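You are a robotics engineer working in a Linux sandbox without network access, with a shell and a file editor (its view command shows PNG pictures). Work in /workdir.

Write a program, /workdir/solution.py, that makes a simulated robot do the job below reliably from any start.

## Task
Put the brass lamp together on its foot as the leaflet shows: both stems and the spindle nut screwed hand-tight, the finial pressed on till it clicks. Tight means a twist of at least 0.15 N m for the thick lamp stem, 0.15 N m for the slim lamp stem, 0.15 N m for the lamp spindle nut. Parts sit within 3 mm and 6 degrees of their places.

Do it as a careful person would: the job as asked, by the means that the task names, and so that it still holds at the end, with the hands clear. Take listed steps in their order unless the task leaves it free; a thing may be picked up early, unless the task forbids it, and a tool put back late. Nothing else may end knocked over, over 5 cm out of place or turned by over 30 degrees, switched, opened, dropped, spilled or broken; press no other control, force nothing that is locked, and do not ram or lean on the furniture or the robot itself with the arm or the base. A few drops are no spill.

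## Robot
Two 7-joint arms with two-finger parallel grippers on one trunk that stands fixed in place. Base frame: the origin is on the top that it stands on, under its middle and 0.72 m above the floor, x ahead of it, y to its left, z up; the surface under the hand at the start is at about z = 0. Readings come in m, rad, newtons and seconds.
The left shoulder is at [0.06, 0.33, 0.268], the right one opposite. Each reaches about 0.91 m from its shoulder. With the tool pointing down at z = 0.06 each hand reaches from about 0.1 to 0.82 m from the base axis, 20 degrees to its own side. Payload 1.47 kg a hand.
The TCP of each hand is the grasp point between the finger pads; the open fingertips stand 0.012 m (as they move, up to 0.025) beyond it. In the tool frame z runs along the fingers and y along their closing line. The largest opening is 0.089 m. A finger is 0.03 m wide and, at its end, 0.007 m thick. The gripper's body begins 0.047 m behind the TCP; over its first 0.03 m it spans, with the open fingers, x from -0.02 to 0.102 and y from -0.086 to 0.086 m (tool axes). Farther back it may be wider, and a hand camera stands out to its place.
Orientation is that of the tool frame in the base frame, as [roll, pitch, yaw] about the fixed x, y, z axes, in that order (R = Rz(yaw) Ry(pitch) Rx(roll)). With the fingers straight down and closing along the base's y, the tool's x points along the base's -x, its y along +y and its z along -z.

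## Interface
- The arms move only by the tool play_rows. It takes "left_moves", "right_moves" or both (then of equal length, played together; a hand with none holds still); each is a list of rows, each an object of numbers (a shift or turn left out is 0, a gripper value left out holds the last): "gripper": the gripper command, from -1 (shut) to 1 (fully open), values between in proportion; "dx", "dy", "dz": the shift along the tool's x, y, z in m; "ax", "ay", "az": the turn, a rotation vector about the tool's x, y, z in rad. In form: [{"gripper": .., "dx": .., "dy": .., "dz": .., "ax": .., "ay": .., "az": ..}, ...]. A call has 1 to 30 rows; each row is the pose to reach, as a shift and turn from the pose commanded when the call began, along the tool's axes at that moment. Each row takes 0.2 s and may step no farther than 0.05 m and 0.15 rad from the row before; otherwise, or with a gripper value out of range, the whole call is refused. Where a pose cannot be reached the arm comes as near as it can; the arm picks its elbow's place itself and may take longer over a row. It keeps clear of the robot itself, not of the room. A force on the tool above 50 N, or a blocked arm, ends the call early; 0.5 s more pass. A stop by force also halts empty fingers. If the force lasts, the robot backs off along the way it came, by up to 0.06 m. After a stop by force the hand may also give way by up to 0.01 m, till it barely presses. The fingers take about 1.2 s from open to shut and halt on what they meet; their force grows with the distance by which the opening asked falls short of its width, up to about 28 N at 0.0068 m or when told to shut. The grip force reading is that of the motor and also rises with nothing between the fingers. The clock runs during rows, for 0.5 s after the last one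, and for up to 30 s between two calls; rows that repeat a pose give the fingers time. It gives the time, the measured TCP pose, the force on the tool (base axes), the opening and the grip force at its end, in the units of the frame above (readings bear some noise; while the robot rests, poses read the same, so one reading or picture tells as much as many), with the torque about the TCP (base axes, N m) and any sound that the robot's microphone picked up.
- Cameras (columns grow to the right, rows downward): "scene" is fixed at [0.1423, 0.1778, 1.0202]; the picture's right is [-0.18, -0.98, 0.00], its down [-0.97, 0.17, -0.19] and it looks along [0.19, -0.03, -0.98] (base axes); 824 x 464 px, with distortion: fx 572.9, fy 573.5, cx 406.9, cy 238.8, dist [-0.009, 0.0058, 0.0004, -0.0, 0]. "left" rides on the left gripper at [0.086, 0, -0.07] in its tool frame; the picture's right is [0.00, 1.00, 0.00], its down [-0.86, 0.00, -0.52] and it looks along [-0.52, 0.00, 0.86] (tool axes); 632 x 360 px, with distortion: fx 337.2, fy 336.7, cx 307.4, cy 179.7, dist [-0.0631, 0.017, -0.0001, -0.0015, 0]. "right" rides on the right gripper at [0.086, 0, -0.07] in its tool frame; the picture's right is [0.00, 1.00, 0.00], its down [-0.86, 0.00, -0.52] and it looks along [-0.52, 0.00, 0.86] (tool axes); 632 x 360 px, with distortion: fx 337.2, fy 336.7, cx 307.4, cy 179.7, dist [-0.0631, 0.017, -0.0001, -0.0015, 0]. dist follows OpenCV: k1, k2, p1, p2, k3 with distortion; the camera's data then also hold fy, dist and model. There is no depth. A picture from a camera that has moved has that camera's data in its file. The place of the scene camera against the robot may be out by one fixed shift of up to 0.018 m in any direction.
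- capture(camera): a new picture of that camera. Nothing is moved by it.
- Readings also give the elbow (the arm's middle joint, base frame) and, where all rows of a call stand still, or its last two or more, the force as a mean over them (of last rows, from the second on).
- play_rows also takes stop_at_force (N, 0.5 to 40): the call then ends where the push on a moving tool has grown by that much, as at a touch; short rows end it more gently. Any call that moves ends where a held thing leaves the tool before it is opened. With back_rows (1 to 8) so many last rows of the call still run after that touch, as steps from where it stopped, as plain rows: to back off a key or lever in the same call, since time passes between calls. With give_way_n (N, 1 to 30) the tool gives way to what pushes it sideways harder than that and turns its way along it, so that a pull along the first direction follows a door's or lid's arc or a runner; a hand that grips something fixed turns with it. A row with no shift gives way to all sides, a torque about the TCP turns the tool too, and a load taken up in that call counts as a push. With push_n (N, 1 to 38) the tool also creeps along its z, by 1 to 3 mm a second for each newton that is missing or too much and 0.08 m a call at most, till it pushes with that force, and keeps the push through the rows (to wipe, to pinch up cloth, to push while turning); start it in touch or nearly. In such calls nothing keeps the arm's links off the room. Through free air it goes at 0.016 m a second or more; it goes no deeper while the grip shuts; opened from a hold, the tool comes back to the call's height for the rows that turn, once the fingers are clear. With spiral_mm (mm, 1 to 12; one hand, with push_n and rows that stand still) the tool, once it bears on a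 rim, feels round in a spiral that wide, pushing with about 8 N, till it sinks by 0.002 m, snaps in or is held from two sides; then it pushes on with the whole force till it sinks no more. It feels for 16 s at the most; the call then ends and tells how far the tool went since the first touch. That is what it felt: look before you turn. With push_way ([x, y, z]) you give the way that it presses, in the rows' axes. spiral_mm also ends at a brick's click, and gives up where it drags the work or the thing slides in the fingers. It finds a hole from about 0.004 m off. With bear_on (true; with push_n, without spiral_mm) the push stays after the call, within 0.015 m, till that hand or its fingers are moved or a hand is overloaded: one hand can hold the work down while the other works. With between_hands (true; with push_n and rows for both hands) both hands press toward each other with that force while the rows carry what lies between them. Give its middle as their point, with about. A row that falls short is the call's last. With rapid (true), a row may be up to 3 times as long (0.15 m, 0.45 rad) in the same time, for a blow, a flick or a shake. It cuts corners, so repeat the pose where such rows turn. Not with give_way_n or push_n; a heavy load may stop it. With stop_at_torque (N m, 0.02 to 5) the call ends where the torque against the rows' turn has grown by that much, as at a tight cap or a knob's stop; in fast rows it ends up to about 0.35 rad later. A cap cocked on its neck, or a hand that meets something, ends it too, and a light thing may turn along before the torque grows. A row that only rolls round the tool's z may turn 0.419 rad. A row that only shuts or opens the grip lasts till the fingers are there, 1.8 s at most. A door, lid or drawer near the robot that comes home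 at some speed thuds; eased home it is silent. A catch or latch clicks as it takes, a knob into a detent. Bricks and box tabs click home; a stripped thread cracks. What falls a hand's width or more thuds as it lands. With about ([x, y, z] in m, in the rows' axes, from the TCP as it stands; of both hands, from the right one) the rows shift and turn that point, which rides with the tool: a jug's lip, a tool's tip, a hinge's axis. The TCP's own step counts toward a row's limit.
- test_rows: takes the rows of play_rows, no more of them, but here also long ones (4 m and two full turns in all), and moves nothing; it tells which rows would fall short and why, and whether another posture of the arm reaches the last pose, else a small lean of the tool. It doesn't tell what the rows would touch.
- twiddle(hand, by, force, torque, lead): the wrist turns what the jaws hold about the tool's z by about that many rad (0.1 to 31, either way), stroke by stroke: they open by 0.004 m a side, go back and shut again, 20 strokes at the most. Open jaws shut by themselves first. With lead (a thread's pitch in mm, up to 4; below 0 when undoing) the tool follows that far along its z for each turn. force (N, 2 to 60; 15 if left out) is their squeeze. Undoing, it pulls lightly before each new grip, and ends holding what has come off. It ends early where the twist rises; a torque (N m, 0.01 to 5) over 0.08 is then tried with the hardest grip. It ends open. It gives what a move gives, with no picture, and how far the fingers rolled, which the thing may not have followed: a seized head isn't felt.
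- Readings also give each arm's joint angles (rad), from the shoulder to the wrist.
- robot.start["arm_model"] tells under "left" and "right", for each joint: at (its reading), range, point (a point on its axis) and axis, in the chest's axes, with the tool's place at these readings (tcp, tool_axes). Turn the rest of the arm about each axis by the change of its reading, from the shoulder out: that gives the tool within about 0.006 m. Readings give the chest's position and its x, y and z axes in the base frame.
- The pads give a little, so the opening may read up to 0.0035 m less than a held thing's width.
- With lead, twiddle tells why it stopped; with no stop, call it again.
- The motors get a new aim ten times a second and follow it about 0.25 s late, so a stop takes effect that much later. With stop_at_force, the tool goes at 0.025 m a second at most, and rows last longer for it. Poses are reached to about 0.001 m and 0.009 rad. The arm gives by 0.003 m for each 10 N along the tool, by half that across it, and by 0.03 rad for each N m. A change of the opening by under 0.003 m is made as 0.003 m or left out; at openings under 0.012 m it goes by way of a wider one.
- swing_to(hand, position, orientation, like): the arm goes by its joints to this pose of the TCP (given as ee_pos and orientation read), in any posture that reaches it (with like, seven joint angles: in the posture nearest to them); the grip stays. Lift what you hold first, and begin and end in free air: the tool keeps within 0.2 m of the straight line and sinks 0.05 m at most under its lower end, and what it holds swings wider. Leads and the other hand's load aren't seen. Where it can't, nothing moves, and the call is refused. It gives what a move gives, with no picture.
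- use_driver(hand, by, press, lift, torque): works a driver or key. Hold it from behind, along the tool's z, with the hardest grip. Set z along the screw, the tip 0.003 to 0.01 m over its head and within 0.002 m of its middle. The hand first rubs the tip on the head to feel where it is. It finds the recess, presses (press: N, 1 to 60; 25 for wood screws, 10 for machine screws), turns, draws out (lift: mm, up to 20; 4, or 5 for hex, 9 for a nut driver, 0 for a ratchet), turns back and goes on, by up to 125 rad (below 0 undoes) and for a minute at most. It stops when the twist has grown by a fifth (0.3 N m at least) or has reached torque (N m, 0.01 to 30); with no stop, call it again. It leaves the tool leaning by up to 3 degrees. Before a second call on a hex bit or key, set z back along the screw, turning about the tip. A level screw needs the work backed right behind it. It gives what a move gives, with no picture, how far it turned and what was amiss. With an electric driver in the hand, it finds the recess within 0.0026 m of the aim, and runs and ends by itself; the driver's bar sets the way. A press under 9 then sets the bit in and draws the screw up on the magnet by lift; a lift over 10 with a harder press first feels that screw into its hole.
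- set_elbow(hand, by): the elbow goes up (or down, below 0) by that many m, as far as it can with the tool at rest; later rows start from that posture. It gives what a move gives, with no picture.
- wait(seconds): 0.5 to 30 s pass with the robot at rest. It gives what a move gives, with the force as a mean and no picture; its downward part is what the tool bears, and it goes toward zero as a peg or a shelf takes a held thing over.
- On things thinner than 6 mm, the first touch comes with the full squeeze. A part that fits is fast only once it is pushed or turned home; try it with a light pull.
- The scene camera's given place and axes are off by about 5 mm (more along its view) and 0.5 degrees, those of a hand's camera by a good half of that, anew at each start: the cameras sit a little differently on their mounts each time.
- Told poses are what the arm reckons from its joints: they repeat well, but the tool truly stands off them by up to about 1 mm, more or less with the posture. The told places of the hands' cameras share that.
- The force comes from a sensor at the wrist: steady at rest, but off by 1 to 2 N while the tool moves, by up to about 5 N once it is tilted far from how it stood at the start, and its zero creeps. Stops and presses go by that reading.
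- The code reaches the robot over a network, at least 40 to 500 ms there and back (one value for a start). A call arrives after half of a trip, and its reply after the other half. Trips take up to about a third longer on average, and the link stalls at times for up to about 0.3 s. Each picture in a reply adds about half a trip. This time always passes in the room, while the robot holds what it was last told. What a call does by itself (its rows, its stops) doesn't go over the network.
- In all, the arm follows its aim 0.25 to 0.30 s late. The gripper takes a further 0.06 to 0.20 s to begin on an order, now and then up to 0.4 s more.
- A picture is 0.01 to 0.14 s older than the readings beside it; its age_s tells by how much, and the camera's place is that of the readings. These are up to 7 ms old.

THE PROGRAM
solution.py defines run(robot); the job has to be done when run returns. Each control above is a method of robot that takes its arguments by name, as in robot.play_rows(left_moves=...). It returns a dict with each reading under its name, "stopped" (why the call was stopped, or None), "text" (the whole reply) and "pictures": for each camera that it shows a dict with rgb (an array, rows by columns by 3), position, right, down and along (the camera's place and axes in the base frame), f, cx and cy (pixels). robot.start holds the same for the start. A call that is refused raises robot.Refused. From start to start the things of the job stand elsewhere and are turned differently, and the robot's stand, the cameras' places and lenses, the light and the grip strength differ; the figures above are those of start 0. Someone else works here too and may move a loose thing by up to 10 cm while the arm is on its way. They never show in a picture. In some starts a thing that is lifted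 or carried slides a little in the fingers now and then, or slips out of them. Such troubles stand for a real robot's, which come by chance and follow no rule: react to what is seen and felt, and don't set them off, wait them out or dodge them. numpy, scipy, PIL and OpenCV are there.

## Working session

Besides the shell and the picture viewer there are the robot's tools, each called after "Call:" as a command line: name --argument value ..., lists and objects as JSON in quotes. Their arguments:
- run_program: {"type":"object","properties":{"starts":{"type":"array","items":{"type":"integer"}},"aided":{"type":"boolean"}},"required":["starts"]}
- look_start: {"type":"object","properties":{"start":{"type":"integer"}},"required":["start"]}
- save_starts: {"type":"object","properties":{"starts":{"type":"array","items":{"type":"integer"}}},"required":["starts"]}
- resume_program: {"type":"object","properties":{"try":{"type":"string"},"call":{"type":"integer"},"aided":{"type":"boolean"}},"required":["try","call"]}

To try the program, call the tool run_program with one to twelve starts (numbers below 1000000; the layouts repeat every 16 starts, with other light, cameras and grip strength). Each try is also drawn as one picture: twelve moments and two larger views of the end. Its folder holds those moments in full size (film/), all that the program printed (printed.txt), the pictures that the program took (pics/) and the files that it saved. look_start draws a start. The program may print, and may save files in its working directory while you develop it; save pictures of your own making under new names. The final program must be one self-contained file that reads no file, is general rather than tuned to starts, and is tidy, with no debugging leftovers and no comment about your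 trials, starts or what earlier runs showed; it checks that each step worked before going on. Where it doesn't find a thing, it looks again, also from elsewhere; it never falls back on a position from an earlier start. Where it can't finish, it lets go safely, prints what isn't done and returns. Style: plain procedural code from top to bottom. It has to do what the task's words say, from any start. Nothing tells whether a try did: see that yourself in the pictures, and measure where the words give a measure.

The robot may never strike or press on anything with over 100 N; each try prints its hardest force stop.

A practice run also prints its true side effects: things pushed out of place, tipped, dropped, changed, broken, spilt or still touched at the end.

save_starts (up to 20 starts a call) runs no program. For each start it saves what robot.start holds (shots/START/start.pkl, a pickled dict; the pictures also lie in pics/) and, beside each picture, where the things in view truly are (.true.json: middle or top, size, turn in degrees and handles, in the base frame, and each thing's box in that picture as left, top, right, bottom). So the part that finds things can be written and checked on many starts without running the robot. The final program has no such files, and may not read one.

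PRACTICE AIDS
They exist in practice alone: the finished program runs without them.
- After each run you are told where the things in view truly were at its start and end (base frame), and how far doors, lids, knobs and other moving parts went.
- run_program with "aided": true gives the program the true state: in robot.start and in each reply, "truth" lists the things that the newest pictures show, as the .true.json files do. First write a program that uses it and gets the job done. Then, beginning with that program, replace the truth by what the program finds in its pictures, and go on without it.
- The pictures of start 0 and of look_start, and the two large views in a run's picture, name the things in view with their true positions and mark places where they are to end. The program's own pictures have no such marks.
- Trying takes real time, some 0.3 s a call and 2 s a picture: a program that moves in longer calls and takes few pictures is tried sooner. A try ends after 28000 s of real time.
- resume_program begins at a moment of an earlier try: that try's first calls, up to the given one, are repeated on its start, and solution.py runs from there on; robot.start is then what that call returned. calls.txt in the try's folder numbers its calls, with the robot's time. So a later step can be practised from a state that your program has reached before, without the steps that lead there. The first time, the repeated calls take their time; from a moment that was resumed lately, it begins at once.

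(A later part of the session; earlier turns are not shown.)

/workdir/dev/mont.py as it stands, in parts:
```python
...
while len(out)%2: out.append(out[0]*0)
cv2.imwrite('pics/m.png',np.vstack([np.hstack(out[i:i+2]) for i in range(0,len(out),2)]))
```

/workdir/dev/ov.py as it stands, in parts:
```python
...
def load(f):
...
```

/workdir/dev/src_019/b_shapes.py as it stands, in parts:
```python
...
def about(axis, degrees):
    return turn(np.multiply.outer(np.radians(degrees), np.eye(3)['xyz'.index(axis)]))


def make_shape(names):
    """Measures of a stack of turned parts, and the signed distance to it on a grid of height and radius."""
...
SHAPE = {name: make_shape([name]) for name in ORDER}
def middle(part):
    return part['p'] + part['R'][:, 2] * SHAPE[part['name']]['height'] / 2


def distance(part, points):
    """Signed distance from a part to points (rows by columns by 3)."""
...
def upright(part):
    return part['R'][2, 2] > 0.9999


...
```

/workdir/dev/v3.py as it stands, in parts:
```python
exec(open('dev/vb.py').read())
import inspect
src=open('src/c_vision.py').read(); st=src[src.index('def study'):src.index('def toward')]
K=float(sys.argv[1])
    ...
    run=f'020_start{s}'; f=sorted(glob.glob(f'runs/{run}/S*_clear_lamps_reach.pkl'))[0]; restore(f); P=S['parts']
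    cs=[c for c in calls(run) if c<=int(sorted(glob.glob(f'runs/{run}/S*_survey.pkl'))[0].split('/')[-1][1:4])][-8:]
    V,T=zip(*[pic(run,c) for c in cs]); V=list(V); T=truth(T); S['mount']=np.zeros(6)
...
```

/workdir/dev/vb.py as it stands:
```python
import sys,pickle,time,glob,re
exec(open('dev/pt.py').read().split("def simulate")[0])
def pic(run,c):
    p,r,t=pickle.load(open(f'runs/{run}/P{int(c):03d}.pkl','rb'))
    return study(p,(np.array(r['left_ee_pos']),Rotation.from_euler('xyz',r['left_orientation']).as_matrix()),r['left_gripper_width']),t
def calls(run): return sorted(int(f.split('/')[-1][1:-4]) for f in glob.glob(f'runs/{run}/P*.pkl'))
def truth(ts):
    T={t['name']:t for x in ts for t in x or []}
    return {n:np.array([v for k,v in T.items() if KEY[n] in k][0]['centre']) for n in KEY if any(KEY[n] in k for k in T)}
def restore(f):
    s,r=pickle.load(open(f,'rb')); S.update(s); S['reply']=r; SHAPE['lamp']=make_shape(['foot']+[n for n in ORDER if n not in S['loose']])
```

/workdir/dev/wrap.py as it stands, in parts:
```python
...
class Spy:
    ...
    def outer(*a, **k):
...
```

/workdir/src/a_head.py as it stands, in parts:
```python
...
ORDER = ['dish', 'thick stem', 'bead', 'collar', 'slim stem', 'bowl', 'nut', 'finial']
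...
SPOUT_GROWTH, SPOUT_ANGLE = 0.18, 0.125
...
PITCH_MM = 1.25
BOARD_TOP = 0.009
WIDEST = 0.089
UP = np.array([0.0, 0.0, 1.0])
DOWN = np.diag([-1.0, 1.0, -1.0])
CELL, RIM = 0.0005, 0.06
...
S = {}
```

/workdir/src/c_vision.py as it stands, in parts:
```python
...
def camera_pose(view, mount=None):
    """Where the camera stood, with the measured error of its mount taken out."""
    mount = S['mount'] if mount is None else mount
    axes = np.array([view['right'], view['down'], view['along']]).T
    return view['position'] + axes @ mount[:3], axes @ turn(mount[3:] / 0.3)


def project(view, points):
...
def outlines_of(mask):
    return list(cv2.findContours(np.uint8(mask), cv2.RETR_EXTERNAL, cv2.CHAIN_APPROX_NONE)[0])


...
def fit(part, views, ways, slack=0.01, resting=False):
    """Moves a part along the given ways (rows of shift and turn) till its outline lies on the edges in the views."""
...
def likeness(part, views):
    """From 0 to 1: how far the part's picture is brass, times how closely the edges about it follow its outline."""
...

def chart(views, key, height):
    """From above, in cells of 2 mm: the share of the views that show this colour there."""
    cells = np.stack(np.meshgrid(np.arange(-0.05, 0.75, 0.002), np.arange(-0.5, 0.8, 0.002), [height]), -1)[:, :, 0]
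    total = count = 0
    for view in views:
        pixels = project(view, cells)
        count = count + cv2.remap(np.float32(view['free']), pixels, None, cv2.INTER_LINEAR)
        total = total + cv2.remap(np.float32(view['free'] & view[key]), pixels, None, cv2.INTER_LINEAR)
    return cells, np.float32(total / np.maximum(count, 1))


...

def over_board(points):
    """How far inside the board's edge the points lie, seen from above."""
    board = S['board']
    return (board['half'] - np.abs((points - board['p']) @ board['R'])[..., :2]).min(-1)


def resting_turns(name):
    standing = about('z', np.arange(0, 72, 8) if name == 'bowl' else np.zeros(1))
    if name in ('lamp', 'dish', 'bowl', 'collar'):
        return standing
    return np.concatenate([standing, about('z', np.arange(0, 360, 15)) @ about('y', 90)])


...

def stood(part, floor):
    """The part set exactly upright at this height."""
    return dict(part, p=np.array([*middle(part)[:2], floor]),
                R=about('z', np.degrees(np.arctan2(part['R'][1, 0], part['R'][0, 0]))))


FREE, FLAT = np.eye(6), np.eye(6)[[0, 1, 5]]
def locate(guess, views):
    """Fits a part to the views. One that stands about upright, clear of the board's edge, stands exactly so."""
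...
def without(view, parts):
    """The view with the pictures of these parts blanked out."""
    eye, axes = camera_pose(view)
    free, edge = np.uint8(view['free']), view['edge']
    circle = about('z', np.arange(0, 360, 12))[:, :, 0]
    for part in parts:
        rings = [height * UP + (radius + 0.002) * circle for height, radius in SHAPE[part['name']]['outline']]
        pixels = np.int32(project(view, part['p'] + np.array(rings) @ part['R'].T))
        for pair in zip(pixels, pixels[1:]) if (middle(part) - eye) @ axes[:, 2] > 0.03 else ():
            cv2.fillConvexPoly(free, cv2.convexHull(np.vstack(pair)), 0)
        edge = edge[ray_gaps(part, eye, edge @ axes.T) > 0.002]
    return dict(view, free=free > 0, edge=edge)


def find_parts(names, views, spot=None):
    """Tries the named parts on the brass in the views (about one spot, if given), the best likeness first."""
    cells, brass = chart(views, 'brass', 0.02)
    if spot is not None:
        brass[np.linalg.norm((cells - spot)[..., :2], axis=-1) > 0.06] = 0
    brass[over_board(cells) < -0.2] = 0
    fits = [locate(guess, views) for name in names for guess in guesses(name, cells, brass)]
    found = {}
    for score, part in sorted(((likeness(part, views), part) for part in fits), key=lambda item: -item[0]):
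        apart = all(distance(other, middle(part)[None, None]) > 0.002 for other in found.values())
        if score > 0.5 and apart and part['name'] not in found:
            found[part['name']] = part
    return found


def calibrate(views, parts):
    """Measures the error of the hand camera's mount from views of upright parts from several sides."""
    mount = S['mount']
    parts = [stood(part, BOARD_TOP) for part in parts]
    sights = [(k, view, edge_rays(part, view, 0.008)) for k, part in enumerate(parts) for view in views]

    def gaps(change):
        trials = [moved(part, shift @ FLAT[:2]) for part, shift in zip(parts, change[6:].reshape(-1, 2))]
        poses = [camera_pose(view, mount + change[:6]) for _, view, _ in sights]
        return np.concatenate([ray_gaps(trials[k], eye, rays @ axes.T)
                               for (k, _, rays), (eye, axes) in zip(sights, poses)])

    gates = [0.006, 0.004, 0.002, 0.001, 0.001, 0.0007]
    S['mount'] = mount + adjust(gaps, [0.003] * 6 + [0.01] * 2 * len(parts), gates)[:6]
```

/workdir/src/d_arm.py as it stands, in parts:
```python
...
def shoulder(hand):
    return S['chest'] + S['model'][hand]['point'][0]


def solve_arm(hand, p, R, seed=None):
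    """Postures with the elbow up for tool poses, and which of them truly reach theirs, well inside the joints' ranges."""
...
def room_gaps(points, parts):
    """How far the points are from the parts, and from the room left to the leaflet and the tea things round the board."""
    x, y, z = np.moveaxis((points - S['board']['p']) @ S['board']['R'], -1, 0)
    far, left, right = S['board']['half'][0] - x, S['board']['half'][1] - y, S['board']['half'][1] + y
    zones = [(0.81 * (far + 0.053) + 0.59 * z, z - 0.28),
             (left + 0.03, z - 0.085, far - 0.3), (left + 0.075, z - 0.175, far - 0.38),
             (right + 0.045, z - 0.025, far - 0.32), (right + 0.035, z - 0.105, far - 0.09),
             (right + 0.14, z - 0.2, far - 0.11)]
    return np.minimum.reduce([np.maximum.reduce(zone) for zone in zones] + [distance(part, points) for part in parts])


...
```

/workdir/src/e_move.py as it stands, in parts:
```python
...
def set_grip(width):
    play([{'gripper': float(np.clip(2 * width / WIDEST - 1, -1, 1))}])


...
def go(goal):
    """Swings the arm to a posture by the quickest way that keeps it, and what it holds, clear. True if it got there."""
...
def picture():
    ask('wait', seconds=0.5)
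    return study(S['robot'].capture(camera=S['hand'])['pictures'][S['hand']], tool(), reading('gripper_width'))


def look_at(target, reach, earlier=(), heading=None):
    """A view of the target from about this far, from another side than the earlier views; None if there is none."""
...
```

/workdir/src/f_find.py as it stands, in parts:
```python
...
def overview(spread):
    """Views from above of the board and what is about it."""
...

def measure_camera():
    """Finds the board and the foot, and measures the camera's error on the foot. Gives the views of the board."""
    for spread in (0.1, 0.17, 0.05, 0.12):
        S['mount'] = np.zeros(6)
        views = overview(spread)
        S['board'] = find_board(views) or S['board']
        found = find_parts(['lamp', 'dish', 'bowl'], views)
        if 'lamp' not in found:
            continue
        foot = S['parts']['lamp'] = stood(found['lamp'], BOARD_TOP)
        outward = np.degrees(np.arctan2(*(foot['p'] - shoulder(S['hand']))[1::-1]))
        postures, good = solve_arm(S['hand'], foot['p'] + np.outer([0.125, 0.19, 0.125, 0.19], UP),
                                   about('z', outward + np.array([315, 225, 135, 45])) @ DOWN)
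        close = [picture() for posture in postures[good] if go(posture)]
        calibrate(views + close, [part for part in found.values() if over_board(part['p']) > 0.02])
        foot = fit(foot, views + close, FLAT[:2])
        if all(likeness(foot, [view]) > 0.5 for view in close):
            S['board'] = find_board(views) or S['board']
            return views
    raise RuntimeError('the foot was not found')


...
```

View /workdir/pics/ov.png

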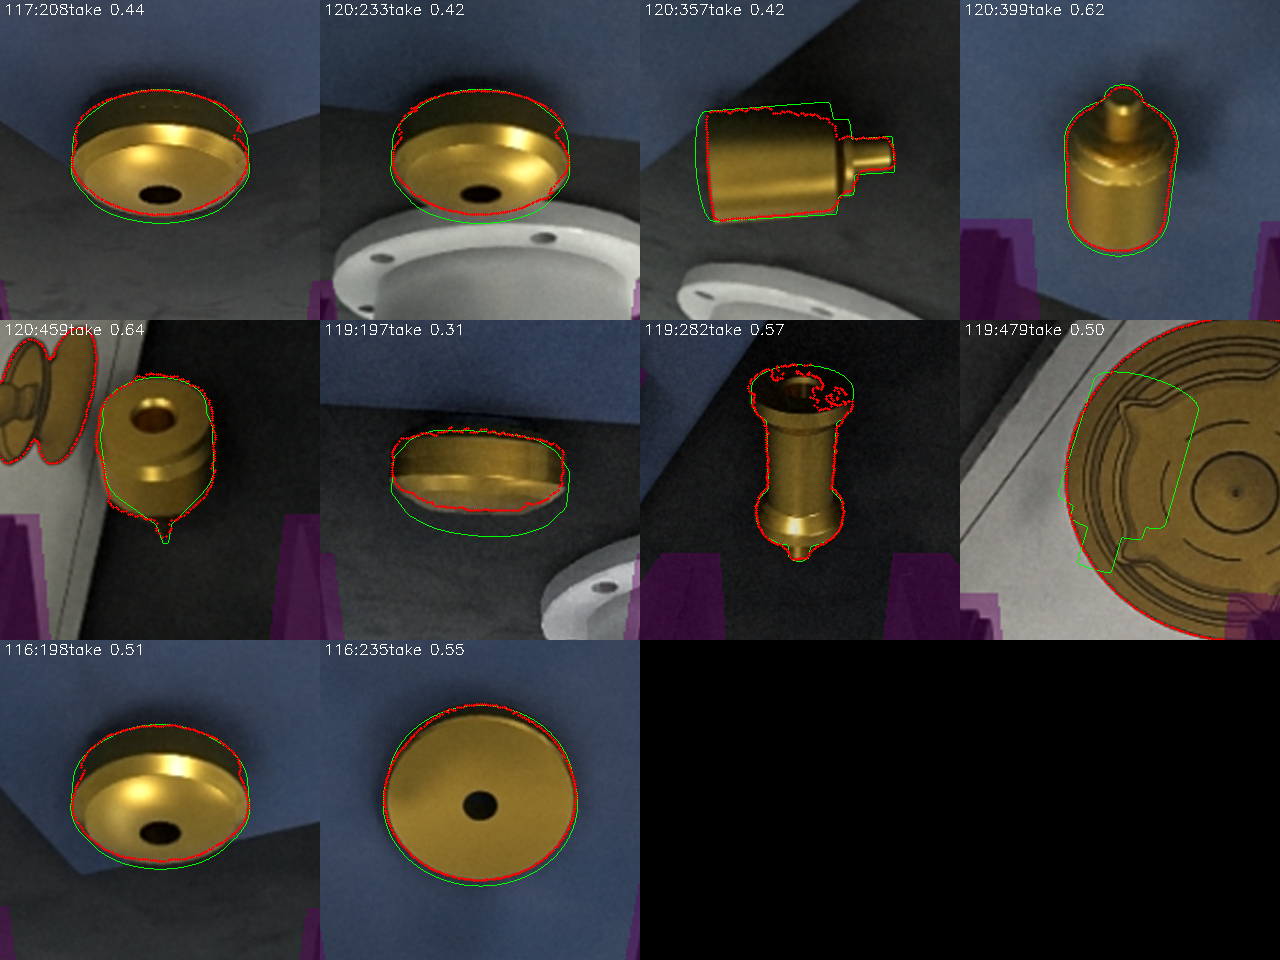

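```bash
cd /workdir; cp -r src dev/src_020; python3 - <<'X'
s=open('src/c_vision.py').read()
a=s.index('def chart('); b=s.index('def over_board')
s=s[:a]+'''def grid(centre, reach):
    steps = np.arange(-reach, reach + 0.001, 0.002)
    return centre + np.stack(np.meshgrid(steps, steps, [0]), -1)[:, :, 0]


def chart(views, key, cells):
    """For each cell, the share of the views that show this colour there."""
    total = count = np.zeros(cells.shape[:2], np.float32)
    for view in views:
        pixels = project(view, cells)
        count = count + cv2.remap(np.float32(view['free']), pixels, None, cv2.INTER_LINEAR)
        total = total + cv2.remap(np.float32(view['free'] & view[key]), pixels, None, cv2.INTER_LINEAR)
    return total / np.maximum(count, 1)


def find_board(views):
    cells = grid((0.35, 0, BOARD_TOP), 0.7)
    blue = cv2.morphologyEx(np.uint8(chart(views, 'blue', cells) > 0.5), cv2.MORPH_OPEN, np.ones((5, 5)))
    contours = [contour for contour in outlines_of(blue) if cv2.contourArea(contour) > 2500]
    if not contours:
        return None
    x, y = max(contours, key=cv2.contourArea)[:, 0].T
    centre, size, angle = cv2.minAreaRect(np.float32(cells[y, x, :2]))
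    quarters = round(angle / 90)
    return {'p': np.array([*centre, 0]), 'R': about('z', angle - 90 * quarters),
            'half': np.roll(size, quarters) / 2 + 0.001}


'''+s[b:]
a=s.index('def resting_turns'); b=s.index('def stood')
s=s[:a]+'''def searched(points):
    """Which points lie near the board and short of the leaflet, whose drawings look like brass too."""
    ahead = (points - S['board']['p']) @ S['board']['R'][:, 0]
    return (over_board(points) > -0.2) & (ahead < S['board']['half'][0] + LEAFLET)


def resting_turns(name):
    standing = about('z', np.arange(0, 72, 8) if name == 'bowl' else np.zeros(1))
    if name in ('lamp', 'dish', 'bowl', 'collar'):
        return standing
    return np.concatenate([standing, about('z', np.arange(0, 360, 15)) @ about('y', 90)])


def guesses(names, views, spot):
    """The resting poses of these parts whose shadows best match the brass about a spot, the best first."""
    centre = np.array([*spot[:2], 0.02])
    brass, cells, patch = chart(views, 'brass', grid(centre, 0.106)), grid(centre, 0.026), grid(0, 0.08)
    found = []
    for name, R in [(name, R) for name in names for R in resting_turns(name)]:
        offset = -R[:, 2] * SHAPE[name]['waist']
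        gap = distance({'name': name, 'p': offset, 'R': R}, patch)
        inside, rim = gap < 0.0005, (gap > 0.003) & (gap < 0.009)
        match = cv2.matchTemplate(brass, np.float32(inside / inside.sum() - 0.8 * rim / rim.sum()), cv2.TM_CCORR)
        cell = cells.reshape(-1, 3)[match.argmax()]
        height = BOARD_TOP * (over_board(cell) > 0) + (1 - R[2, 2]) * SHAPE[name]['radius']
        found.append((match.max(), {'name': name, 'p': np.array([*(cell + offset)[:2], height]), 'R': R}))
    found.sort(key=lambda item: -item[0])
    best = []
    for match, part in found:
        new = all(part['name'] != other['name'] or part['R'][:, 2] @ other['R'][:, 2] < 0.3 for other in best)
        if new and match > 0.6 * found[0][0]:
            best.append(part)
    return best


'''+s[b:]
a=s.index('def find_parts'); b=s.index('def calibrate')
s=s[:a]+'''def identify(names, views, spot, count):
    """Fits so many guesses to the brass about a spot. Gives each with its likeness, the best first."""
    fits = [locate(guess, views) for guess in guesses(names, views, spot)[:count]]
    return sorted(((likeness(part, views), part) for part in fits if searched(middle(part))), key=lambda item: -item[0])


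def scan(names, views):
    """For each patch of brass in the views that may be one of these parts, the largest first: its fits."""
    cells = grid(S['board']['p'] + 0.02 * UP, 0.42)
    untried, patches = searched(cells), []
    for _ in range(len(names) + 6):
        brass = untried * cv2.GaussianBlur(untried * chart(views, 'brass', cells), (0, 0), 8)
        if brass.max() < 0.07:
            break
        spot = cells.reshape(-1, 3)[brass.argmax()]
        untried &= np.linalg.norm(cells - spot, axis=-1) > 0.018
        fits = identify(names, views, spot, 6)
        if fits and fits[0][0] > 0.25:
            patches.append(fits)
            views = [without(view, [fits[0][1]]) for view in views]
    return patches


def choose(patches, least):
    """Gives each patch one part's name, and each name to one patch, the best likeness first."""
    found = {}
    for score, part in sorted(sum(patches, []), key=lambda item: -item[0]):
        apart = all(distance(other, middle(part)[None, None]) > 0.002 for other in found.values())
        if score > least and apart and part['name'] not in found:
            found[part['name']] = part
    return found


'''+s[b:]
open('src/c_vision.py','w').write(s)
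s=open('src/a_head.py').read()
s=s.replace("BOARD_TOP = 0.009\n","BOARD_TOP = 0.009\n# How far behind the board the leaflet stands.\nLEAFLET = 0.053\n")
open('src/a_head.py','w').write(s)
s=open('src/d_arm.py').read()
s=s.replace("far + 0.053","far + LEAFLET")
open('src/d_arm.py','w').write(s)
X
cat > dev/v4.py <<'X'
# rough pass on every saved survey, nothing kept
exec(open('dev/vb.py').read())
for run in sys.argv[1:]:
  fs=sorted(glob.glob(f'runs/{run}/S*_survey.pkl'))
  for i,f in enumerate(fs):
    restore(f); c=int(f.split('/')[-1][1:4]); cs=[x for x in calls(run) if x<=c]; cs=cs[-8:-4] if i==0 else cs[-4:]
    if i>0 and len(S['loose'])==8 and i%3: continue
    V,T=zip(*[pic(run,c) for c in cs]); T=truth(T); t=time.process_time()
    lamp=locate(S['parts']['lamp'],V); V=[without(v,[lamp]) for v in V]; P=scan(S['loose'],V); F=choose(P,0.3); o=''
    for n in S['loose']:
        if n not in T: o+=f' {n[:3]}?'; continue
        near=[p for p in P if np.linalg.norm(middle(p[0][1])-T[n])<0.02]
        if not near: o+=f' {n[:3]}:MISS{np.round(T[n]*1e3).astype(int)}'; continue
        own=[s for s,p in near[0] if p['name']==n]; oth=[(s,p['name']) for s,p in near[0] if p['name']!=n]
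        o+=f" {n[:3]}:{own[0] if own else 0:.2f}"[:10].replace('0.','.')+(f"<{oth[0][1][:2]}{oth[0][0]:.2f}".replace('0.','.') if oth and oth[0][0]>(own[0] if own else 0)-0.03 else '')
    junk=[f"{p[0][1]['name'][:3]}{p[0][0]:.2f}{np.round(middle(p[0][1])*1e3).astype(int)}" for p in P if all(np.linalg.norm(middle(p[0][1])-T[n])>=0.02 for n in S['loose'] if n in T)]
    print(run[-3:],c,f'{time.process_time()-t:.0f}s',o,*junk,flush=True)
X
(python3 dev/v4.py 020_start{113,114,115,116,117} > /tmp/a & python3 dev/v4.py 020_start{118,119,120,124,127} > /tmp/b; wait); cat /tmp/a /tmp/b
```

```text
113 25 10s  dis:.73 thi:.86 bea:.89 col:.93 sli:.74 bow:.70 nut:.84 fin:.78 fin0.49[473 121  19] nut0.42[446 102  27]
113 107 11s  dis:.78 thi:.90 bea:.92 col:.94 sli:.71 bow:.69 nut:.83 fin:.72<nu.70 fin0.41[483 127  33] nut0.36[446  97  29]
113 241 8s  bea:.90 col:.94 sli:.74 bow:.68 nut:.85 fin:.78 fin0.49[473 120  19]
113 254 8s  bea:.90 col:.87 sli:.79 bow:.64<sl.62 nut:.84 fin:.67 fin0.32[452  64  34] nut0.33[448  90  29]
113 273 9s  bea:.92 col:.95 sli:.70 bow:.71 nut:.85 fin:.74<nu.72 fin0.54[482 121  31] nut0.35[445 104  32]
113 293 7s  bea:.89 col:.83 sli:.75 bow:.75 nut:.75 fin:.81
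114 49 11s  dis:.92 thi:.91 bea:.88 col:.95 sli:.89 bow:.80 nut:.89 fin:.89 fin0.51[435 122  20]
114 148 10s  dis:.73 thi:.88 bea:.86 col:.90 sli:.87 bow:.77 nut:.85 fin:.80 sli0.33[431 123  24]
114 386 3s  nut:.77 fin:.88
115 37 10s  dis:.54 thi:.85 bea:.81 col:.84 sli:.85 bow:.72 nut:.82 fin:.89 fin0.31[206 613  13] fin0.30[443  41  31] fin0.48[453 352  20]
115 332 3s  nut:.83 fin:.84
115 351 3s  nut:.87 fin:.86
115 364 3s  nut:.79 fin:.82
115 377 2s  nut:.88 fin:MISS[451 274  22] nut0.42[229 637  12]
116 25 11s  dis:.76 thi:.91 bea:.87 col:.90 sli:.86 bow:.73 nut:.79 fin:.67
116 113 11s  dis:.83 thi:.92 bea:.86 col:.93 sli:.85 bow:.76 nut:.79 fin:.75
116 269 5s  sli:.85 bow:.77 nut:.81 fin:.69
116 289 6s  sli:.82 bow:.70 nut:.82 fin:.58 nut0.25[179 632  13]
116 309 5s  sli:.84 bow:.75 nut:.80 fin:.77
116 328 4s  sli:.82 bow:.78 nut:.67 fin:.85 nut0.39[230 637  12] nut0.30[431  51  29]
117 37 13s  dis:.72 thi:.61 bea:.77 col:.84 sli:.77 bow:.71 nut:.84 fin:.87 fin0.30[204 614  10] fin0.27[514 150  25]
117 107 12s  dis:.69 thi:.17<nu.56 bea:.84 col:.83 sli:.79 bow:.86 nut:.87 fin:.86 fin0.62[450 -23  14] sli0.27[175 639  14]
117 273 6s  sli:.78 bow:.70 nut:.88 fin:.86 fin0.42[492 161  31] nut0.42[477 142  29]
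117 286 6s  sli:.71 bow:.72 nut:.87 fin:.85 sli0.30[175 638  15] nut0.45[499 154  29]
117 299 8s  sli:.82 bow:.64 nut:.82 fin:.88 fin0.66[485 107  22] fin0.37[493 167  20] nut0.26[467 141  32]
117 312 4s  sli:.71 bow:.77 nut:.80 fin:.94 nut0.40[229 638  12]
118 25 11s  dis:.86 thi:.92 bea:.89 col:.91 sli:.90 bow:.75 nut:.85 fin:.90 fin0.48[470 165  21]
119 25 8s  dis:.86 thi:.88 bea:.41<fi.54 col:.89 sli:.87 bow:.79 nut:.88 fin:.92
119 210 6s  bea:.57<fi.62 col:.87 sli:.89 bow:.80 nut:.87 fin:.90
119 437 5s  nut:MISS[411 488 211] fin:MISS[420 362  22] fin0.62[383 453  25] nut0.69[365 486  22] fin0.50[413 443  31] fin0.61[452 512  20] fin0.68[417 535  25] nut0.59[445 459  29] nut0.72[371 510  23] fin0.37[304 568  13]
119 465 1s  nut:MISS[411 488 211] fin:.91
119 492 2s  nut:MISS[411 488 211] fin:.89
119 512 1s  nut:MISS[411 488 211] fin:.88
119 532 3s  nut:MISS[411 488 211] fin:.89 fin0.65[392 620  11]
119 553 1s  nut:MISS[411 488 211] fin:.88 nut0.43[303 740  15]
120 25 10s  dis:.72 thi:.93 bea:.87 col:.90 sli:.90 bow:.75 nut:.76 fin:.67 fin0.42[483 176  20] sli0.45[458 152  38]
120 112 11s  dis:.72 thi:.92 bea:.87 col:.90 sli:.89 bow:.74 nut:.80 fin:.70 nut0.30[486 175  24] sli0.49[458 154  38]
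120 371 3s  nut:.78 fin:.60
120 477 2s  fin:.67
120 496 2s  fin:.72 fin0.32[180 631  16]
124 25 9s  dis:.80 thi:.88 bea:.87 col:.88 sli:.74 bow:.82 nut:.89 fin:.78
124 109 13s  dis:.78 thi:.91 bea:.87 col:.92 sli:.82 bow:.77 nut:.87 fin:.78 sli0.57[460 117  22]
124 215 9s  thi:.91 bea:.82 col:.90 sli:.73 bow:.81 nut:.77 fin:.79
127 25 9s  dis:.90 thi:.91 bea:.84 col:.92 sli:.88 bow:.85 nut:.84 fin:.93
127 218 4s  sli:.84 bow:.84 nut:.83 fin:.92
127 295 3s  bow:.85 nut:.86 fin:.91
127 340 3s  nut:.81<fi.87 fin:.92
```

```bash
cd /workdir; python3 - <<'X'
s=open('src/c_vision.py').read()
s=s.replace("""        rings = [height * UP + (radius + 0.002) * circle for height, radius in SHAPE[part['name']]['outline']]
""","""        growth = 1 + SPOUT_GROWTH * (part['name'] == 'bowl')
        rings = [height * UP + (growth * radius + 0.003) * circle for height, radius in SHAPE[part['name']]['outline']]
""")
open('src/c_vision.py','w').write(s)
X
cat > dev/bm.py <<'X'
exec(open('dev/vb.py').read())
out=[]
for a in sys.argv[1:]:
    run,c=a.split(':'); v,t=pic(run,c); im=v['rgb'][...,::-1].copy(); cv2.drawContours(im,outlines_of(v['brass']),-1,(0,0,255),1); cv2.putText(im,a,(3,14),0,0.5,(255,255,255)); out.append(im)
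while len(out)%2: out.append(out[0]*0)
cv2.imwrite('pics/m.png',np.vstack([np.hstack(out[i:i+2]) for i in range(0,len(out),2)]))
X
python3 dev/bm.py 020_start115:16 020_start115:25 020_start119:523 020_start119:532
```

```text
(no output)
```

View /workdir/pics/m.png

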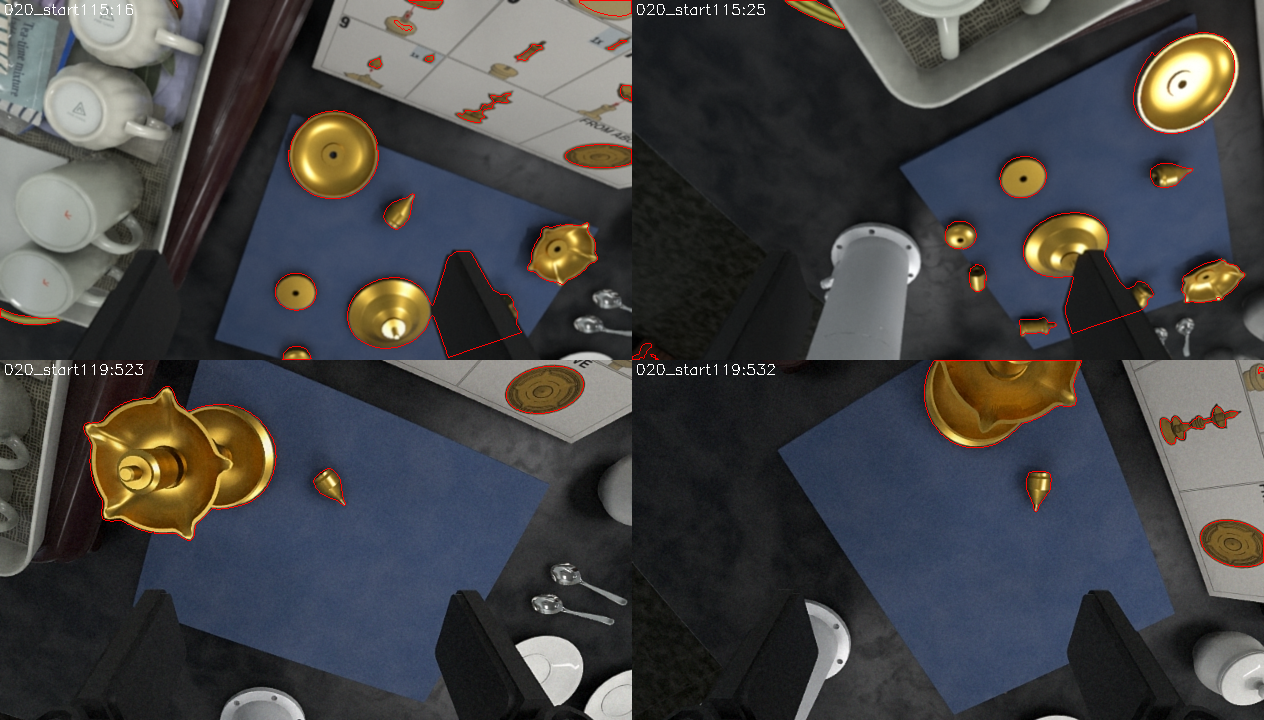

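```bash
cd /workdir; python3 - <<'X'
s=open('src/f_find.py').read()
a=s.index('def measure_camera')
s=s[:a]+'''def large_parts(views):
    """The foot, the dish and the bowl, judged view by view, as the views of an unmeasured camera disagree."""
    patches = [[stood(part, BOARD_TOP) for _, part in fits] for fits in scan(['lamp', 'dish', 'bowl'], views)[:4]]
    return choose([[(np.mean([likeness(fit(part, [view], FLAT[:2]), [view]) for view in views]), part)
                    for part in parts] for parts in patches], 0.35)


def measure_camera():
    """Finds the board and the foot, and measures the camera's error on the foot. Gives the views of the board."""
    for spread in SPREADS:
        S['mount'] = np.zeros(6)
        views = overview(spread)
        S['board'] = find_board(views) or S['board']
        found = large_parts(views)
        if 'lamp' not in found:
            continue
        foot = S['parts']['lamp'] = found['lamp']
        outward = np.degrees(np.arctan2(*(foot['p'] - shoulder(S['hand']))[1::-1]))
        postures, good = solve_arm(S['hand'], foot['p'] + np.outer([0.125, 0.19, 0.125, 0.19], UP),
                                   about('z', outward + np.array([315, 225, 135, 45])) @ DOWN)
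        close = [picture() for posture in postures[good] if go(posture)]
        calibrate(views + close, [part for part in found.values() if over_board(part['p']) > 0.02])
        if likeness(fit(foot, views + close, FLAT[:2]), close) > 0.55:
            S['board'] = find_board(views) or S['board']
            return views
    raise RuntimeError('the foot was not found')


def find_lamp(views):
    """Measures where the lamp stands, from elsewhere if these views don't tell. Gives the views with it blanked out."""
    for views in itertools.chain([views], map(overview, SPREADS[1:])):
        lamp = locate(S['parts']['lamp'], views)
        if not upright(lamp) or likeness(lamp, views) < 0.5:
            lamp = choose(scan(['lamp'], views), 0.5).get('lamp')
        if lamp and upright(lamp):
            S['parts']['lamp'] = lamp
            return [without(view, [lamp]) for view in views]
    raise RuntimeError('the lamp was not seen standing')


def survey(views):
    """Finds the lamp and the loose parts in these views. A small part in a new place is looked at from near by."""
    views = find_lamp(views)
    known = {name: part for name, part in S['parts'].items() if name == 'lamp' or likeness(part, views) > 0.55}
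    names = [name for name in S['loose'] if name not in known]
    patches = sorted(scan(names, [without(view, known.values()) for view in views]), key=lambda fits: -fits[0][0])
    S['parts'] = {**known, **{k: fits[0][1] for k, fits in enumerate(patches)}}
    checked = []
    for fits in patches:
        score, part = fits[0]
        if len(choose(checked, 0.55)) == len(names):
            break
        if score < 0.6 or part['name'] not in ('dish', 'bowl', 'collar'):
            close = []
            for _ in range(2):
                close += filter(None, [look_at(middle(part), 0.19, close)])
            close = [without(view, [*known.values(), *choose(checked, 0.55).values()]) for view in close]
            fits = identify(names, close, middle(part), 10) + [(0.6 * score, part) for score, part in fits]
        checked.append(fits)
    S['parts'] = {**known, **choose(checked, 0.38)}


def look_for(name):
    """The part as last seen; if it isn't known, the board and its surroundings are searched for it."""
    for spread in SPREADS:
        if name in S['parts']:
            break
        set_grip(WIDEST)
        survey(overview(spread))
    return S['parts'].get(name)
'''
open('src/f_find.py','w').write(s)
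s=open('src/a_head.py').read()
s=s.replace("WIDEST = 0.089\n","# How far from the board's middle the camera aims, in one round of views after another.\nSPREADS = (0.1, 0.18, 0.04, 0.27)\nWIDEST = 0.089\n")
open('src/a_head.py','w').write(s)
s=open('src/c_vision.py').read()
s=s.replace("if fits and fits[0][0] > 0.25:","if fits and fits[0][0] > 0.15:")
s=s.replace("(over_board(points) > -0.2) &","(over_board(points) > -0.16) &")
open('src/c_vision.py','w').write(s)
X
cat > dev/v5.py <<'X'
# first foot search and calibration with extra mount errors
exec(open('dev/vb.py').read())
rng=np.random.default_rng(int(sys.argv[1]))
for s in sys.argv[2:]:
    run=f'020_start{s}'; fs=sorted(glob.glob(f'runs/{run}/S*_survey.pkl'))
    if fs: restore(fs[0]); true=S['mount'].copy(); cs=[c for c in calls(run) if c<=int(fs[0].split('/')[-1][1:4])][-8:]
    else: true=np.zeros(6); cs=calls(run)[:4]
    V,T=zip(*[pic(run,c) for c in cs]); V=list(V); T=truth(T); SHAPE['lamp']=make_shape(['foot'])
    for k in range(3):
        err=rng.normal(0,1,6)*[5,5,5,2,2,2]/1000
        S['mount']=np.zeros(6) if k==0 else true+err*(1 if fs else 0.5); m0=S['mount'].copy(); S['board']=find_board(V[:4]); t=time.process_time()
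        F=large_parts(V[:4]); o=' '.join(f"{n} {np.linalg.norm(middle(p)-T[n])*1e3:.0f}" for n,p in F.items())
        if 'lamp' in F:
            calibrate(V,[p for p in F.values() if over_board(p['p'])>0.02]); foot=fit(F['lamp'],V,FLAT[:2])
            o+=f" mount {np.round(S['mount']*1e3,1)} like {likeness(foot,V[4:] or V):.2f} err {np.round((middle(foot)-T['lamp'])[:2]*1e3,1)}"
        print(s,np.round((m0-true)*1e3).astype(int),o,f'{time.process_time()-t:.0f}s',flush=True)
X
(python3 dev/v5.py 1 112 113 114 115 116 117 > /tmp/a & python3 dev/v5.py 2 126 118 119 120 124 127 > /tmp/b; wait); cat /tmp/a /tmp/b | sed -E 's/ +/ /g'
```

```text
112 [0 0 0 0 0 0] bowl 6 dish 6 lamp 9 mount [3.1 3.4 4.1 3.6 2.4 1.6] like 0.96 err [-0.3 1.7] 10s
112 [-1 1 1 0 0 1] bowl 7 lamp 11 dish 8 mount [2.8 3.9 4.2 3.9 2.6 1.6] like 0.95 err [-0.4 1.7] 9s
112 [-2 0 -1 1 0 0] bowl 7 dish 8 lamp 10 mount [2.6 3.3 4. 3.6 2.7 1.4] like 0.96 err [-0.3 1.7] 9s
113 [-1 5 3 2 -1 0] lamp 2 dish 2 bowl 2 mount [ 0.4 -3.8 -3.7 -2. 0.7 0. ] like 0.77 err [-0.9 0.6] 12s
113 [-14 -9 -1 -1 0 0] lamp 15 dish 18 bowl 18 mount [ 0.3 -5.8 -3.1 -3.1 0.7 0.7] like 0.95 err [-0.9 0.7] 12s
113 [11 -6 -2 4 1 1] lamp 16 dish 16 bowl 18 mount [ 0.8 -5.3 -3.7 -2.9 0.5 -0.2] like 0.95 err [-0.9 0.6] 12s
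114 [ 0 5 -4 2 0 0] dish 4 bowl 2 lamp 4 mount [-0.6 -4.1 3.1 -1.5 0.3 0.6] like 0.68 err [-1.7 -0.3] 10s
114 [ 0 -5 0 0 0 -1] lamp 3 dish 2 bowl 7 mount [-0.5 -4.5 3.4 -1.8 0.2 0.4] like 0.72 err [-1.8 -0.3] 11s
114 [ 3 4 2 -2 1 -1] dish 9 lamp 10 bowl 7 mount [-0.4 -4.2 3.3 -1.6 0.2 0.5] like 0.67 err [-1.8 -0.4] 12s
115 [-2 5 -5 1 2 0] lamp 6 bowl 3 dish 2 mount [ 1.5 -3.5 3.7 -0.6 -1.4 -0.1] like 0.87 err [-0.9 -0.9] 11s
115 [ 0 1 -5 -2 0 -1] bowl 3 lamp 8 dish 3 mount [ 1.7 -3.9 3.8 -0.9 -1.5 -0.2] like 0.89 err [-0.9 -0.8] 11s
115 [ 1 4 -8 1 2 -1] bowl 4 lamp 7 dish 3 mount [ 1.5 -3.2 3.3 -0.4 -1.3 -0.1] like 0.82 err [-0.9 -0.9] 12s
116 [ 0 1 4 1 -2 2] dish 6 lamp 5 bowl 7 mount [ 0.1 0.4 -5.3 -0.7 2.4 -1.2] like 0.84 err [ 1.3 -0. ] 12s
116 [-1 -2 4 0 -3 -2] dish 5 lamp 6 bowl 7 mount [ 0.1 -0.1 -5. -1.1 2.4 -1.2] like 0.89 err [1.3 0. ] 12s
116 [ 4 3 -3 0 1 1] dish 4 lamp 7 bowl 8 mount [ 0.2 1. -5.7 -0.3 2.3 -1.3] like 0.78 err [ 1.3 -0. ] 12s
117 [-2 3 -4 1 0 0] lamp 5 dish 3 bowl 6 mount [ 2. -3.1 3.4 -0.8 -0.4 -0.6] like 0.89 err [-1.4 0.1] 10s
117 [-1 0 -7 1 -1 2] bowl 6 lamp 3 dish 4 mount [ 2.1 -3.2 3.4 -0.9 -0.4 -0.6] like 0.90 err [-1.4 0.1] 10s
117 [-1 3 6 1 -2 -3] lamp 3 dish 5 bowl 10 mount [ 2.1 -3.2 3.6 -0.9 -0.5 -0.6] like 0.90 err [-1.4 0.1] 11s
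126 [0 0 0 0 0 0] lamp 8 dish 6 bowl 5 mount [ 4.1 0.1 1.5 3.3 -1.9 -0.9] like 0.95 err [-0.2 1.9] 9s
126 [-1 2 1 -1 1 0] lamp 10 dish 8 bowl 6 mount [ 3.5 0.5 1.4 3.6 -1.6 -1.4] like 0.95 err [-0.2 2. ] 9s
126 [-1 -2 1 0 1 -1] lamp 5 dish 5 bowl 3 mount [ 4.1 -0.6 1.7 2.8 -1.9 -1. ] like 0.95 err [-0.3 1.9] 8s
118 [ 0 5 1 2 -2 0] lamp 4 dish 4 bowl 10 mount [-0. -4.4 -1.9 -1.4 1.4 0.1] like 0.89 err [-0.7 1. ] 9s
118 [-5 4 10 -3 -3 -3] lamp 13 dish 14 bowl 21 mount [-0.1 -4.6 -1.7 -1.6 1.5 0.2] like 0.90 err [-0.7 1. ] 11s
118 [4 1 5 1 0 1] dish 4 lamp 4 bowl 5 mount [ 0. -4.7 -1.7 -1.7 1.4 0.2] like 0.91 err [-0.7 0.9] 11s
119 [ 2 -4 -4 0 -1 1] lamp 4 bowl 2 dish 7 mount [-1.6 4.3 2.9 -0.1 0.6 -1.1] like 0.82 err [0.4 0.4] 10s
119 [-4 -5 -3 2 0 3] lamp 10 bowl 6 dish 12 mount [-1.9 4.2 2.9 -0.2 0.9 -0.7] like 0.82 err [0.4 0.4] 11s
119 [-9 6 5 -3 0 2] lamp 14 bowl 14 dish 13 mount [-2.3 4.9 2.7 0.3 1.1 -0.7] like 0.70 err [0.4 0.4] 11s
120 [ 1 4 -2 2 0 1] lamp 3 bowl 5 dish 2 mount [-1.1 -2.9 1.3 -1. 0.3 -0.6] like 0.84 err [-0. -1.6] 10s
120 [ 3 -1 -1 0 1 -2] lamp 8 dish 4 bowl 4 mount [-1. -3.4 1.6 -1.3 0.2 -0.7] like 0.89 err [-0.1 -1.5] 12s
120 [ -8 -12 6 0 3 0] dish 14 bowl 8 lamp 9 mount [-1.1 -4.4 2.3 -2. 0.2 -0.4] like 0.93 err [-0. -1.6] 12s
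124 [ 1 1 -1 0 0 -1] lamp 3 dish 1 bowl 5 mount [-1. -0.6 -0.5 0.6 -0.4 0.2] like 0.78 err [-0.8 -0. ] 10s
124 [ 2 2 -1 -1 2 0] bowl 8 dish 4 lamp 7 mount [-1. -0.7 -0.5 0.5 -0.4 0.2] like 0.78 err [-0.9 -0. ] 12s
124 [-4 -1 -5 0 2 -2] bowl 3 lamp 1 dish 3 mount [-1.1 -0.6 -0.6 0.6 -0.3 0.2] like 0.77 err [-0.8 -0. ] 10s
127 [ 1 -1 0 0 1 0] lamp 2 dish 3 bowl 4 mount [-0.4 1.2 -0.9 0.3 -1.1 -0.3] like 0.76 err [ 0.1 -0.6] 10s
127 [-2 -4 -3 -2 -3 -1] dish 7 bowl 4 lamp 6 mount [-0.4 1.2 -1. 0.3 -1.2 -0.4] like 0.76 err [ 0.1 -0.6] 10s
127 [ 2 5 3 5 1 -1] dish 3 lamp 4 bowl 3 mount [-0.2 1.6 -0.7 0.7 -1.3 -0.6] like 0.74 err [ 0.2 -0.6] 12s
```

```bash
cd /workdir; cat > dev/v6.py <<'X'
exec(open('dev/vb.py').read())
for s in sys.argv[1:]:
    run=f'020_start{s}'; fs=sorted(glob.glob(f'runs/{run}/S*_survey.pkl'))
    restore(fs[0]); cs=[c for c in calls(run) if c<=int(fs[0].split('/')[-1][1:4])][-8:]
    V,T=zip(*[pic(run,c) for c in cs]); V=list(V); T=truth(T); SHAPE['lamp']=make_shape(['foot']); S['mount']=np.zeros(6); S['board']=find_board(V[:4]); F=large_parts(V[:4])
    for k in range(4):
        t=time.process_time(); P=[p for p in F.values() if over_board(p['p'])>0.02]; calibrate(V,P); F={n:fit(p,V,FLAT) for n,p in F.items()}
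        print(s,k,np.round(S['mount']*1e3,1),[f"{likeness(F['lamp'],[v]):.2f}" for v in V],np.round((middle(F['lamp'])-T['lamp'])[:2]*1e3,1),f'{time.process_time()-t:.0f}s')
X
(python3 dev/v6.py 113 114 > /tmp/a & python3 dev/v6.py 124 127 > /tmp/b; wait); cat /tmp/a /tmp/b | sed -E "s/ +/ /g; s/'//g"
```

```text
113 0 [ 0.4 -3.8 -3.7 -2. 0.7 0. ] [0.91, 0.79, 0.86, 0.91, 0.78, 0.76, 0.71, 0.77] [-0.9 0.6] 2s
113 1 [ 0.5 -4. -3.8 -2.1 0.7 -0. ] [0.90, 0.78, 0.85, 0.90, 0.82, 0.78, 0.74, 0.80] [-0.9 0.5] 2s
113 2 [ 0.5 -4. -3.8 -2.1 0.7 -0. ] [0.90, 0.77, 0.85, 0.90, 0.82, 0.78, 0.75, 0.80] [-0.9 0.5] 2s
113 3 [ 0.5 -4. -3.8 -2.1 0.7 -0. ] [0.90, 0.78, 0.85, 0.90, 0.82, 0.78, 0.75, 0.80] [-0.9 0.5] 2s
114 0 [-0.6 -4.1 3.1 -1.5 0.3 0.6] [0.86, 0.90, 0.87, 0.86, 0.65, 0.79, 0.54, 0.69] [-1.7 -0.3] 2s
114 1 [-0.6 -4.2 3.3 -1.6 0.3 0.6] [0.87, 0.90, 0.87, 0.86, 0.65, 0.79, 0.53, 0.68] [-1.8 -0.3] 2s
114 2 [-0.6 -4.2 3.3 -1.6 0.3 0.6] [0.87, 0.90, 0.87, 0.86, 0.65, 0.79, 0.53, 0.68] [-1.8 -0.3] 2s
114 3 [-0.6 -4.2 3.3 -1.6 0.3 0.6] [0.87, 0.90, 0.87, 0.86, 0.65, 0.79, 0.53, 0.68] [-1.8 -0.3] 2s
124 0 [-1. -0.6 -0.5 0.6 -0.4 0.2] [0.92, 0.92, 0.91, 0.88, 0.73, 0.84, 0.66, 0.82] [-0.8 -0. ] 2s
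124 1 [-0.9 -0.8 -0.4 0.5 -0.4 0.2] [0.92, 0.92, 0.91, 0.88, 0.75, 0.85, 0.69, 0.83] [-0.8 -0. ] 2s
124 2 [-0.9 -0.8 -0.4 0.5 -0.4 0.2] [0.92, 0.92, 0.91, 0.88, 0.75, 0.86, 0.69, 0.83] [-0.8 -0. ] 2s
124 3 [-0.9 -0.8 -0.4 0.4 -0.4 0.2] [0.92, 0.92, 0.91, 0.88, 0.76, 0.86, 0.70, 0.84] [-0.8 -0. ] 2s
127 0 [-0.4 1.2 -0.9 0.3 -1.1 -0.3] [0.85, 0.87, 0.86, 0.88, 0.67, 0.82, 0.70, 0.80] [ 0.1 -0.6] 2s
127 1 [-0.4 1.3 -0.9 0.4 -1.1 -0.4] [0.86, 0.88, 0.85, 0.88, 0.65, 0.81, 0.68, 0.79] [ 0.1 -0.6] 2s
127 2 [-0.4 1.4 -1. 0.5 -1.1 -0.4] [0.86, 0.87, 0.85, 0.88, 0.65, 0.81, 0.68, 0.79] [ 0.1 -0.6] 2s
127 3 [-0.4 1.4 -1. 0.5 -1.1 -0.4] [0.86, 0.87, 0.85, 0.88, 0.65, 0.81, 0.68, 0.79] [ 0.1 -0.6] 2s
```

```bash
cd /workdir; cat > dev/v7.py <<'X'
exec(open('dev/vb.py').read())
res={}
for s in sys.argv[1:]:
    run=f'020_start{s}'; fs=sorted(glob.glob(f'runs/{run}/S*_survey.pkl'))
    restore(fs[0]); cs=[c for c in calls(run) if c<=int(fs[0].split('/')[-1][1:4])][-8:]
    V,T=zip(*[pic(run,c) for c in cs]); V=list(V); T=truth(T); SHAPE['lamp']=make_shape(['foot']); S['mount']=np.zeros(6); S['board']=find_board(V[:4]); F=large_parts(V[:4])
    tests=[]
    for f in sorted(glob.glob(f'runs/{run}/L*_take.pkl')+glob.glob(f'runs/{run}/L*_sight_lamp.pkl')):
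        part,views,mount,loose=pickle.load(open(f,'rb')); v,t=pic(run,f.split('/')[-1][1:4]); t=truth([t])
        if not upright(part) or part['name'] not in t or part['name']=='bowl' or np.linalg.norm((middle(part)-t[part['name']])[:2])>0.005: continue
        S['mount']=mount; x,y=np.int32(project(v,camera_pose(v)[0]+v['edge']@camera_pose(v)[1].T).round()).T; fr=views[0]['free']
        v['edge']=v['edge'][fr[y.clip(0,359),x.clip(0,631)]]; v['free']=fr
        tests.append((part,v,t[part['name']],make_shape(['foot']+[n for n in ORDER if n not in loose])))
    for mode in ('all','foot','foot+dish'):
        S['mount']=np.zeros(6); SHAPE['lamp']=make_shape(['foot'])
        P=[p for n,p in F.items() if over_board(p['p'])>0.02 and (mode=='all' or n=='lamp' or n in mode)]
        calibrate(V,P); calibrate(V,[fit(p,V,FLAT) for p in P]); l=likeness(fit(F['lamp'],V,FLAT[:2]),V[4:]); E={0:[],1:[]}; L=[]
        for part,v,c,shape in tests:
            SHAPE['lamp']=shape; x=fit(part,[v],FLAT[:2]); E[part['name']=='lamp'].append((middle(x)-c)[:2]*1e3); L.append(likeness(x,[v]))
        sd=lambda e:np.sqrt(np.mean(np.sum((e-np.mean(E[0]+E[1],0))**2,1)))
        print(s,mode,np.round(S['mount']*1e3,1),f'close {l:.2f} like {np.mean(L):.2f} take {sd(np.array(E[0])):.2f} lamp {sd(np.array(E[1])):.2f} rms {np.sqrt(np.mean(np.sum(np.square(E[0]+E[1]),1))):.2f}',flush=True)
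X
(python3 dev/v7.py 114 115 116 119 > /tmp/a & python3 dev/v7.py 118 120 124 127 > /tmp/b; wait); cat /tmp/a /tmp/b | sed -E "s/ +/ /g; s/'//g"
```

```text
114 all [-0.6 -4.2 3.3 -1.6 0.3 0.6] close 0.68 like 0.79 take 1.18 lamp 0.84 rms 1.90
114 foot [-0.1 -6.3 4.7 -2.6 -0.2 0.7] close 0.98 like 0.73 take 2.22 lamp 0.95 rms 2.37
114 foot+dish [-0.1 -5.5 4.3 -2.2 -0.2 -0.1] close 0.92 like 0.76 take 1.77 lamp 0.85 rms 2.13
115 all [ 1.6 -3.8 3.7 -0.8 -1.4 -0.1] close 0.88 like 0.78 take 1.33 lamp 0.85 rms 1.58
115 foot [ 1.7 -4.9 5.1 -1.5 -1.5 -0.1] close 0.98 like 0.74 take 1.80 lamp 0.63 rms 1.69
115 foot+dish [ 2. -4.8 4.9 -1.5 -1.9 -0.4] close 0.97 like 0.75 take 1.78 lamp 0.66 rms 1.70
116 all [ 0.1 0.5 -5.5 -0.6 2.5 -1.2] close 0.83 like 0.79 take 0.78 lamp 0.69 rms 1.48
116 foot [-0.2 -1. -3.9 -1.4 2.6 -0.9] close 0.96 like 0.73 take 1.45 lamp 0.36 rms 1.91
116 foot+dish [ 0.5 -0.2 -4.6 -1. 2. -1.6] close 0.93 like 0.76 take 1.14 lamp 0.46 rms 1.62
119 all [-1.7 4.2 3. -0.2 0.6 -1.1] close 0.83 like 0.81 take 1.00 lamp 0.84 rms 1.10
119 foot [-1.2 2.6 4.1 -1.1 0.2 -1.1] close 0.98 like 0.77 take 1.84 lamp 0.51 rms 1.63
119 foot+dish [-1.1 3.2 3.8 -0.7 0.1 -1.4] close 0.95 like 0.78 take 1.50 lamp 0.57 rms 1.39
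118 all [-0. -4.7 -1.7 -1.6 1.4 0.2] close 0.91 like 0.77 take 1.53 lamp 0.78 rms 1.76
118 foot [ 0. -5.3 -0.7 -1.7 1.3 0.2] close 0.97 like 0.73 take 2.00 lamp 0.74 rms 1.88
118 foot+dish [ 0.2 -4.9 -1.1 -1.6 1.2 0.1] close 0.96 like 0.75 take 1.74 lamp 0.73 rms 1.80
120 all [-1.2 -3.2 1.5 -1.2 0.4 -0.6] close 0.87 like 0.75 take 1.08 lamp 0.71 rms 1.42
120 foot [-1. -4.2 2.1 -1.7 0.3 -0.1] close 0.94 like 0.72 take 1.72 lamp 0.68 rms 1.65
120 foot+dish [-0.9 -3.9 1.9 -1.5 0.1 -0.6] close 0.93 like 0.73 take 1.48 lamp 0.70 rms 1.55
124 all [-0.9 -0.8 -0.4 0.5 -0.4 0.2] close 0.80 like 0.86 take 1.22 lamp 1.65 rms 1.70
124 foot [-0.6 -2.6 1.2 -0.6 -0.7 0.3] close 0.98 like 0.90 take 1.81 lamp 1.43 rms 2.25
124 foot+dish [ 0.1 -1.7 0.6 -0.1 -1.4 -0.5] close 0.93 like 0.91 take 1.54 lamp 1.43 rms 1.94
127 all [-0.4 1.3 -0.9 0.4 -1.1 -0.4] close 0.74 like 0.81 take 0.69 lamp 0.64 rms 1.12
127 foot [-0.4 -0.7 0.7 -0.5 -1.1 -0.2] close 0.98 like 0.74 take 1.68 lamp 0.45 rms 1.58
127 foot+dish [-0.1 0.4 -0.1 0. -1.4 -0.6] close 0.92 like 0.78 take 1.08 lamp 0.42 rms 1.24
```

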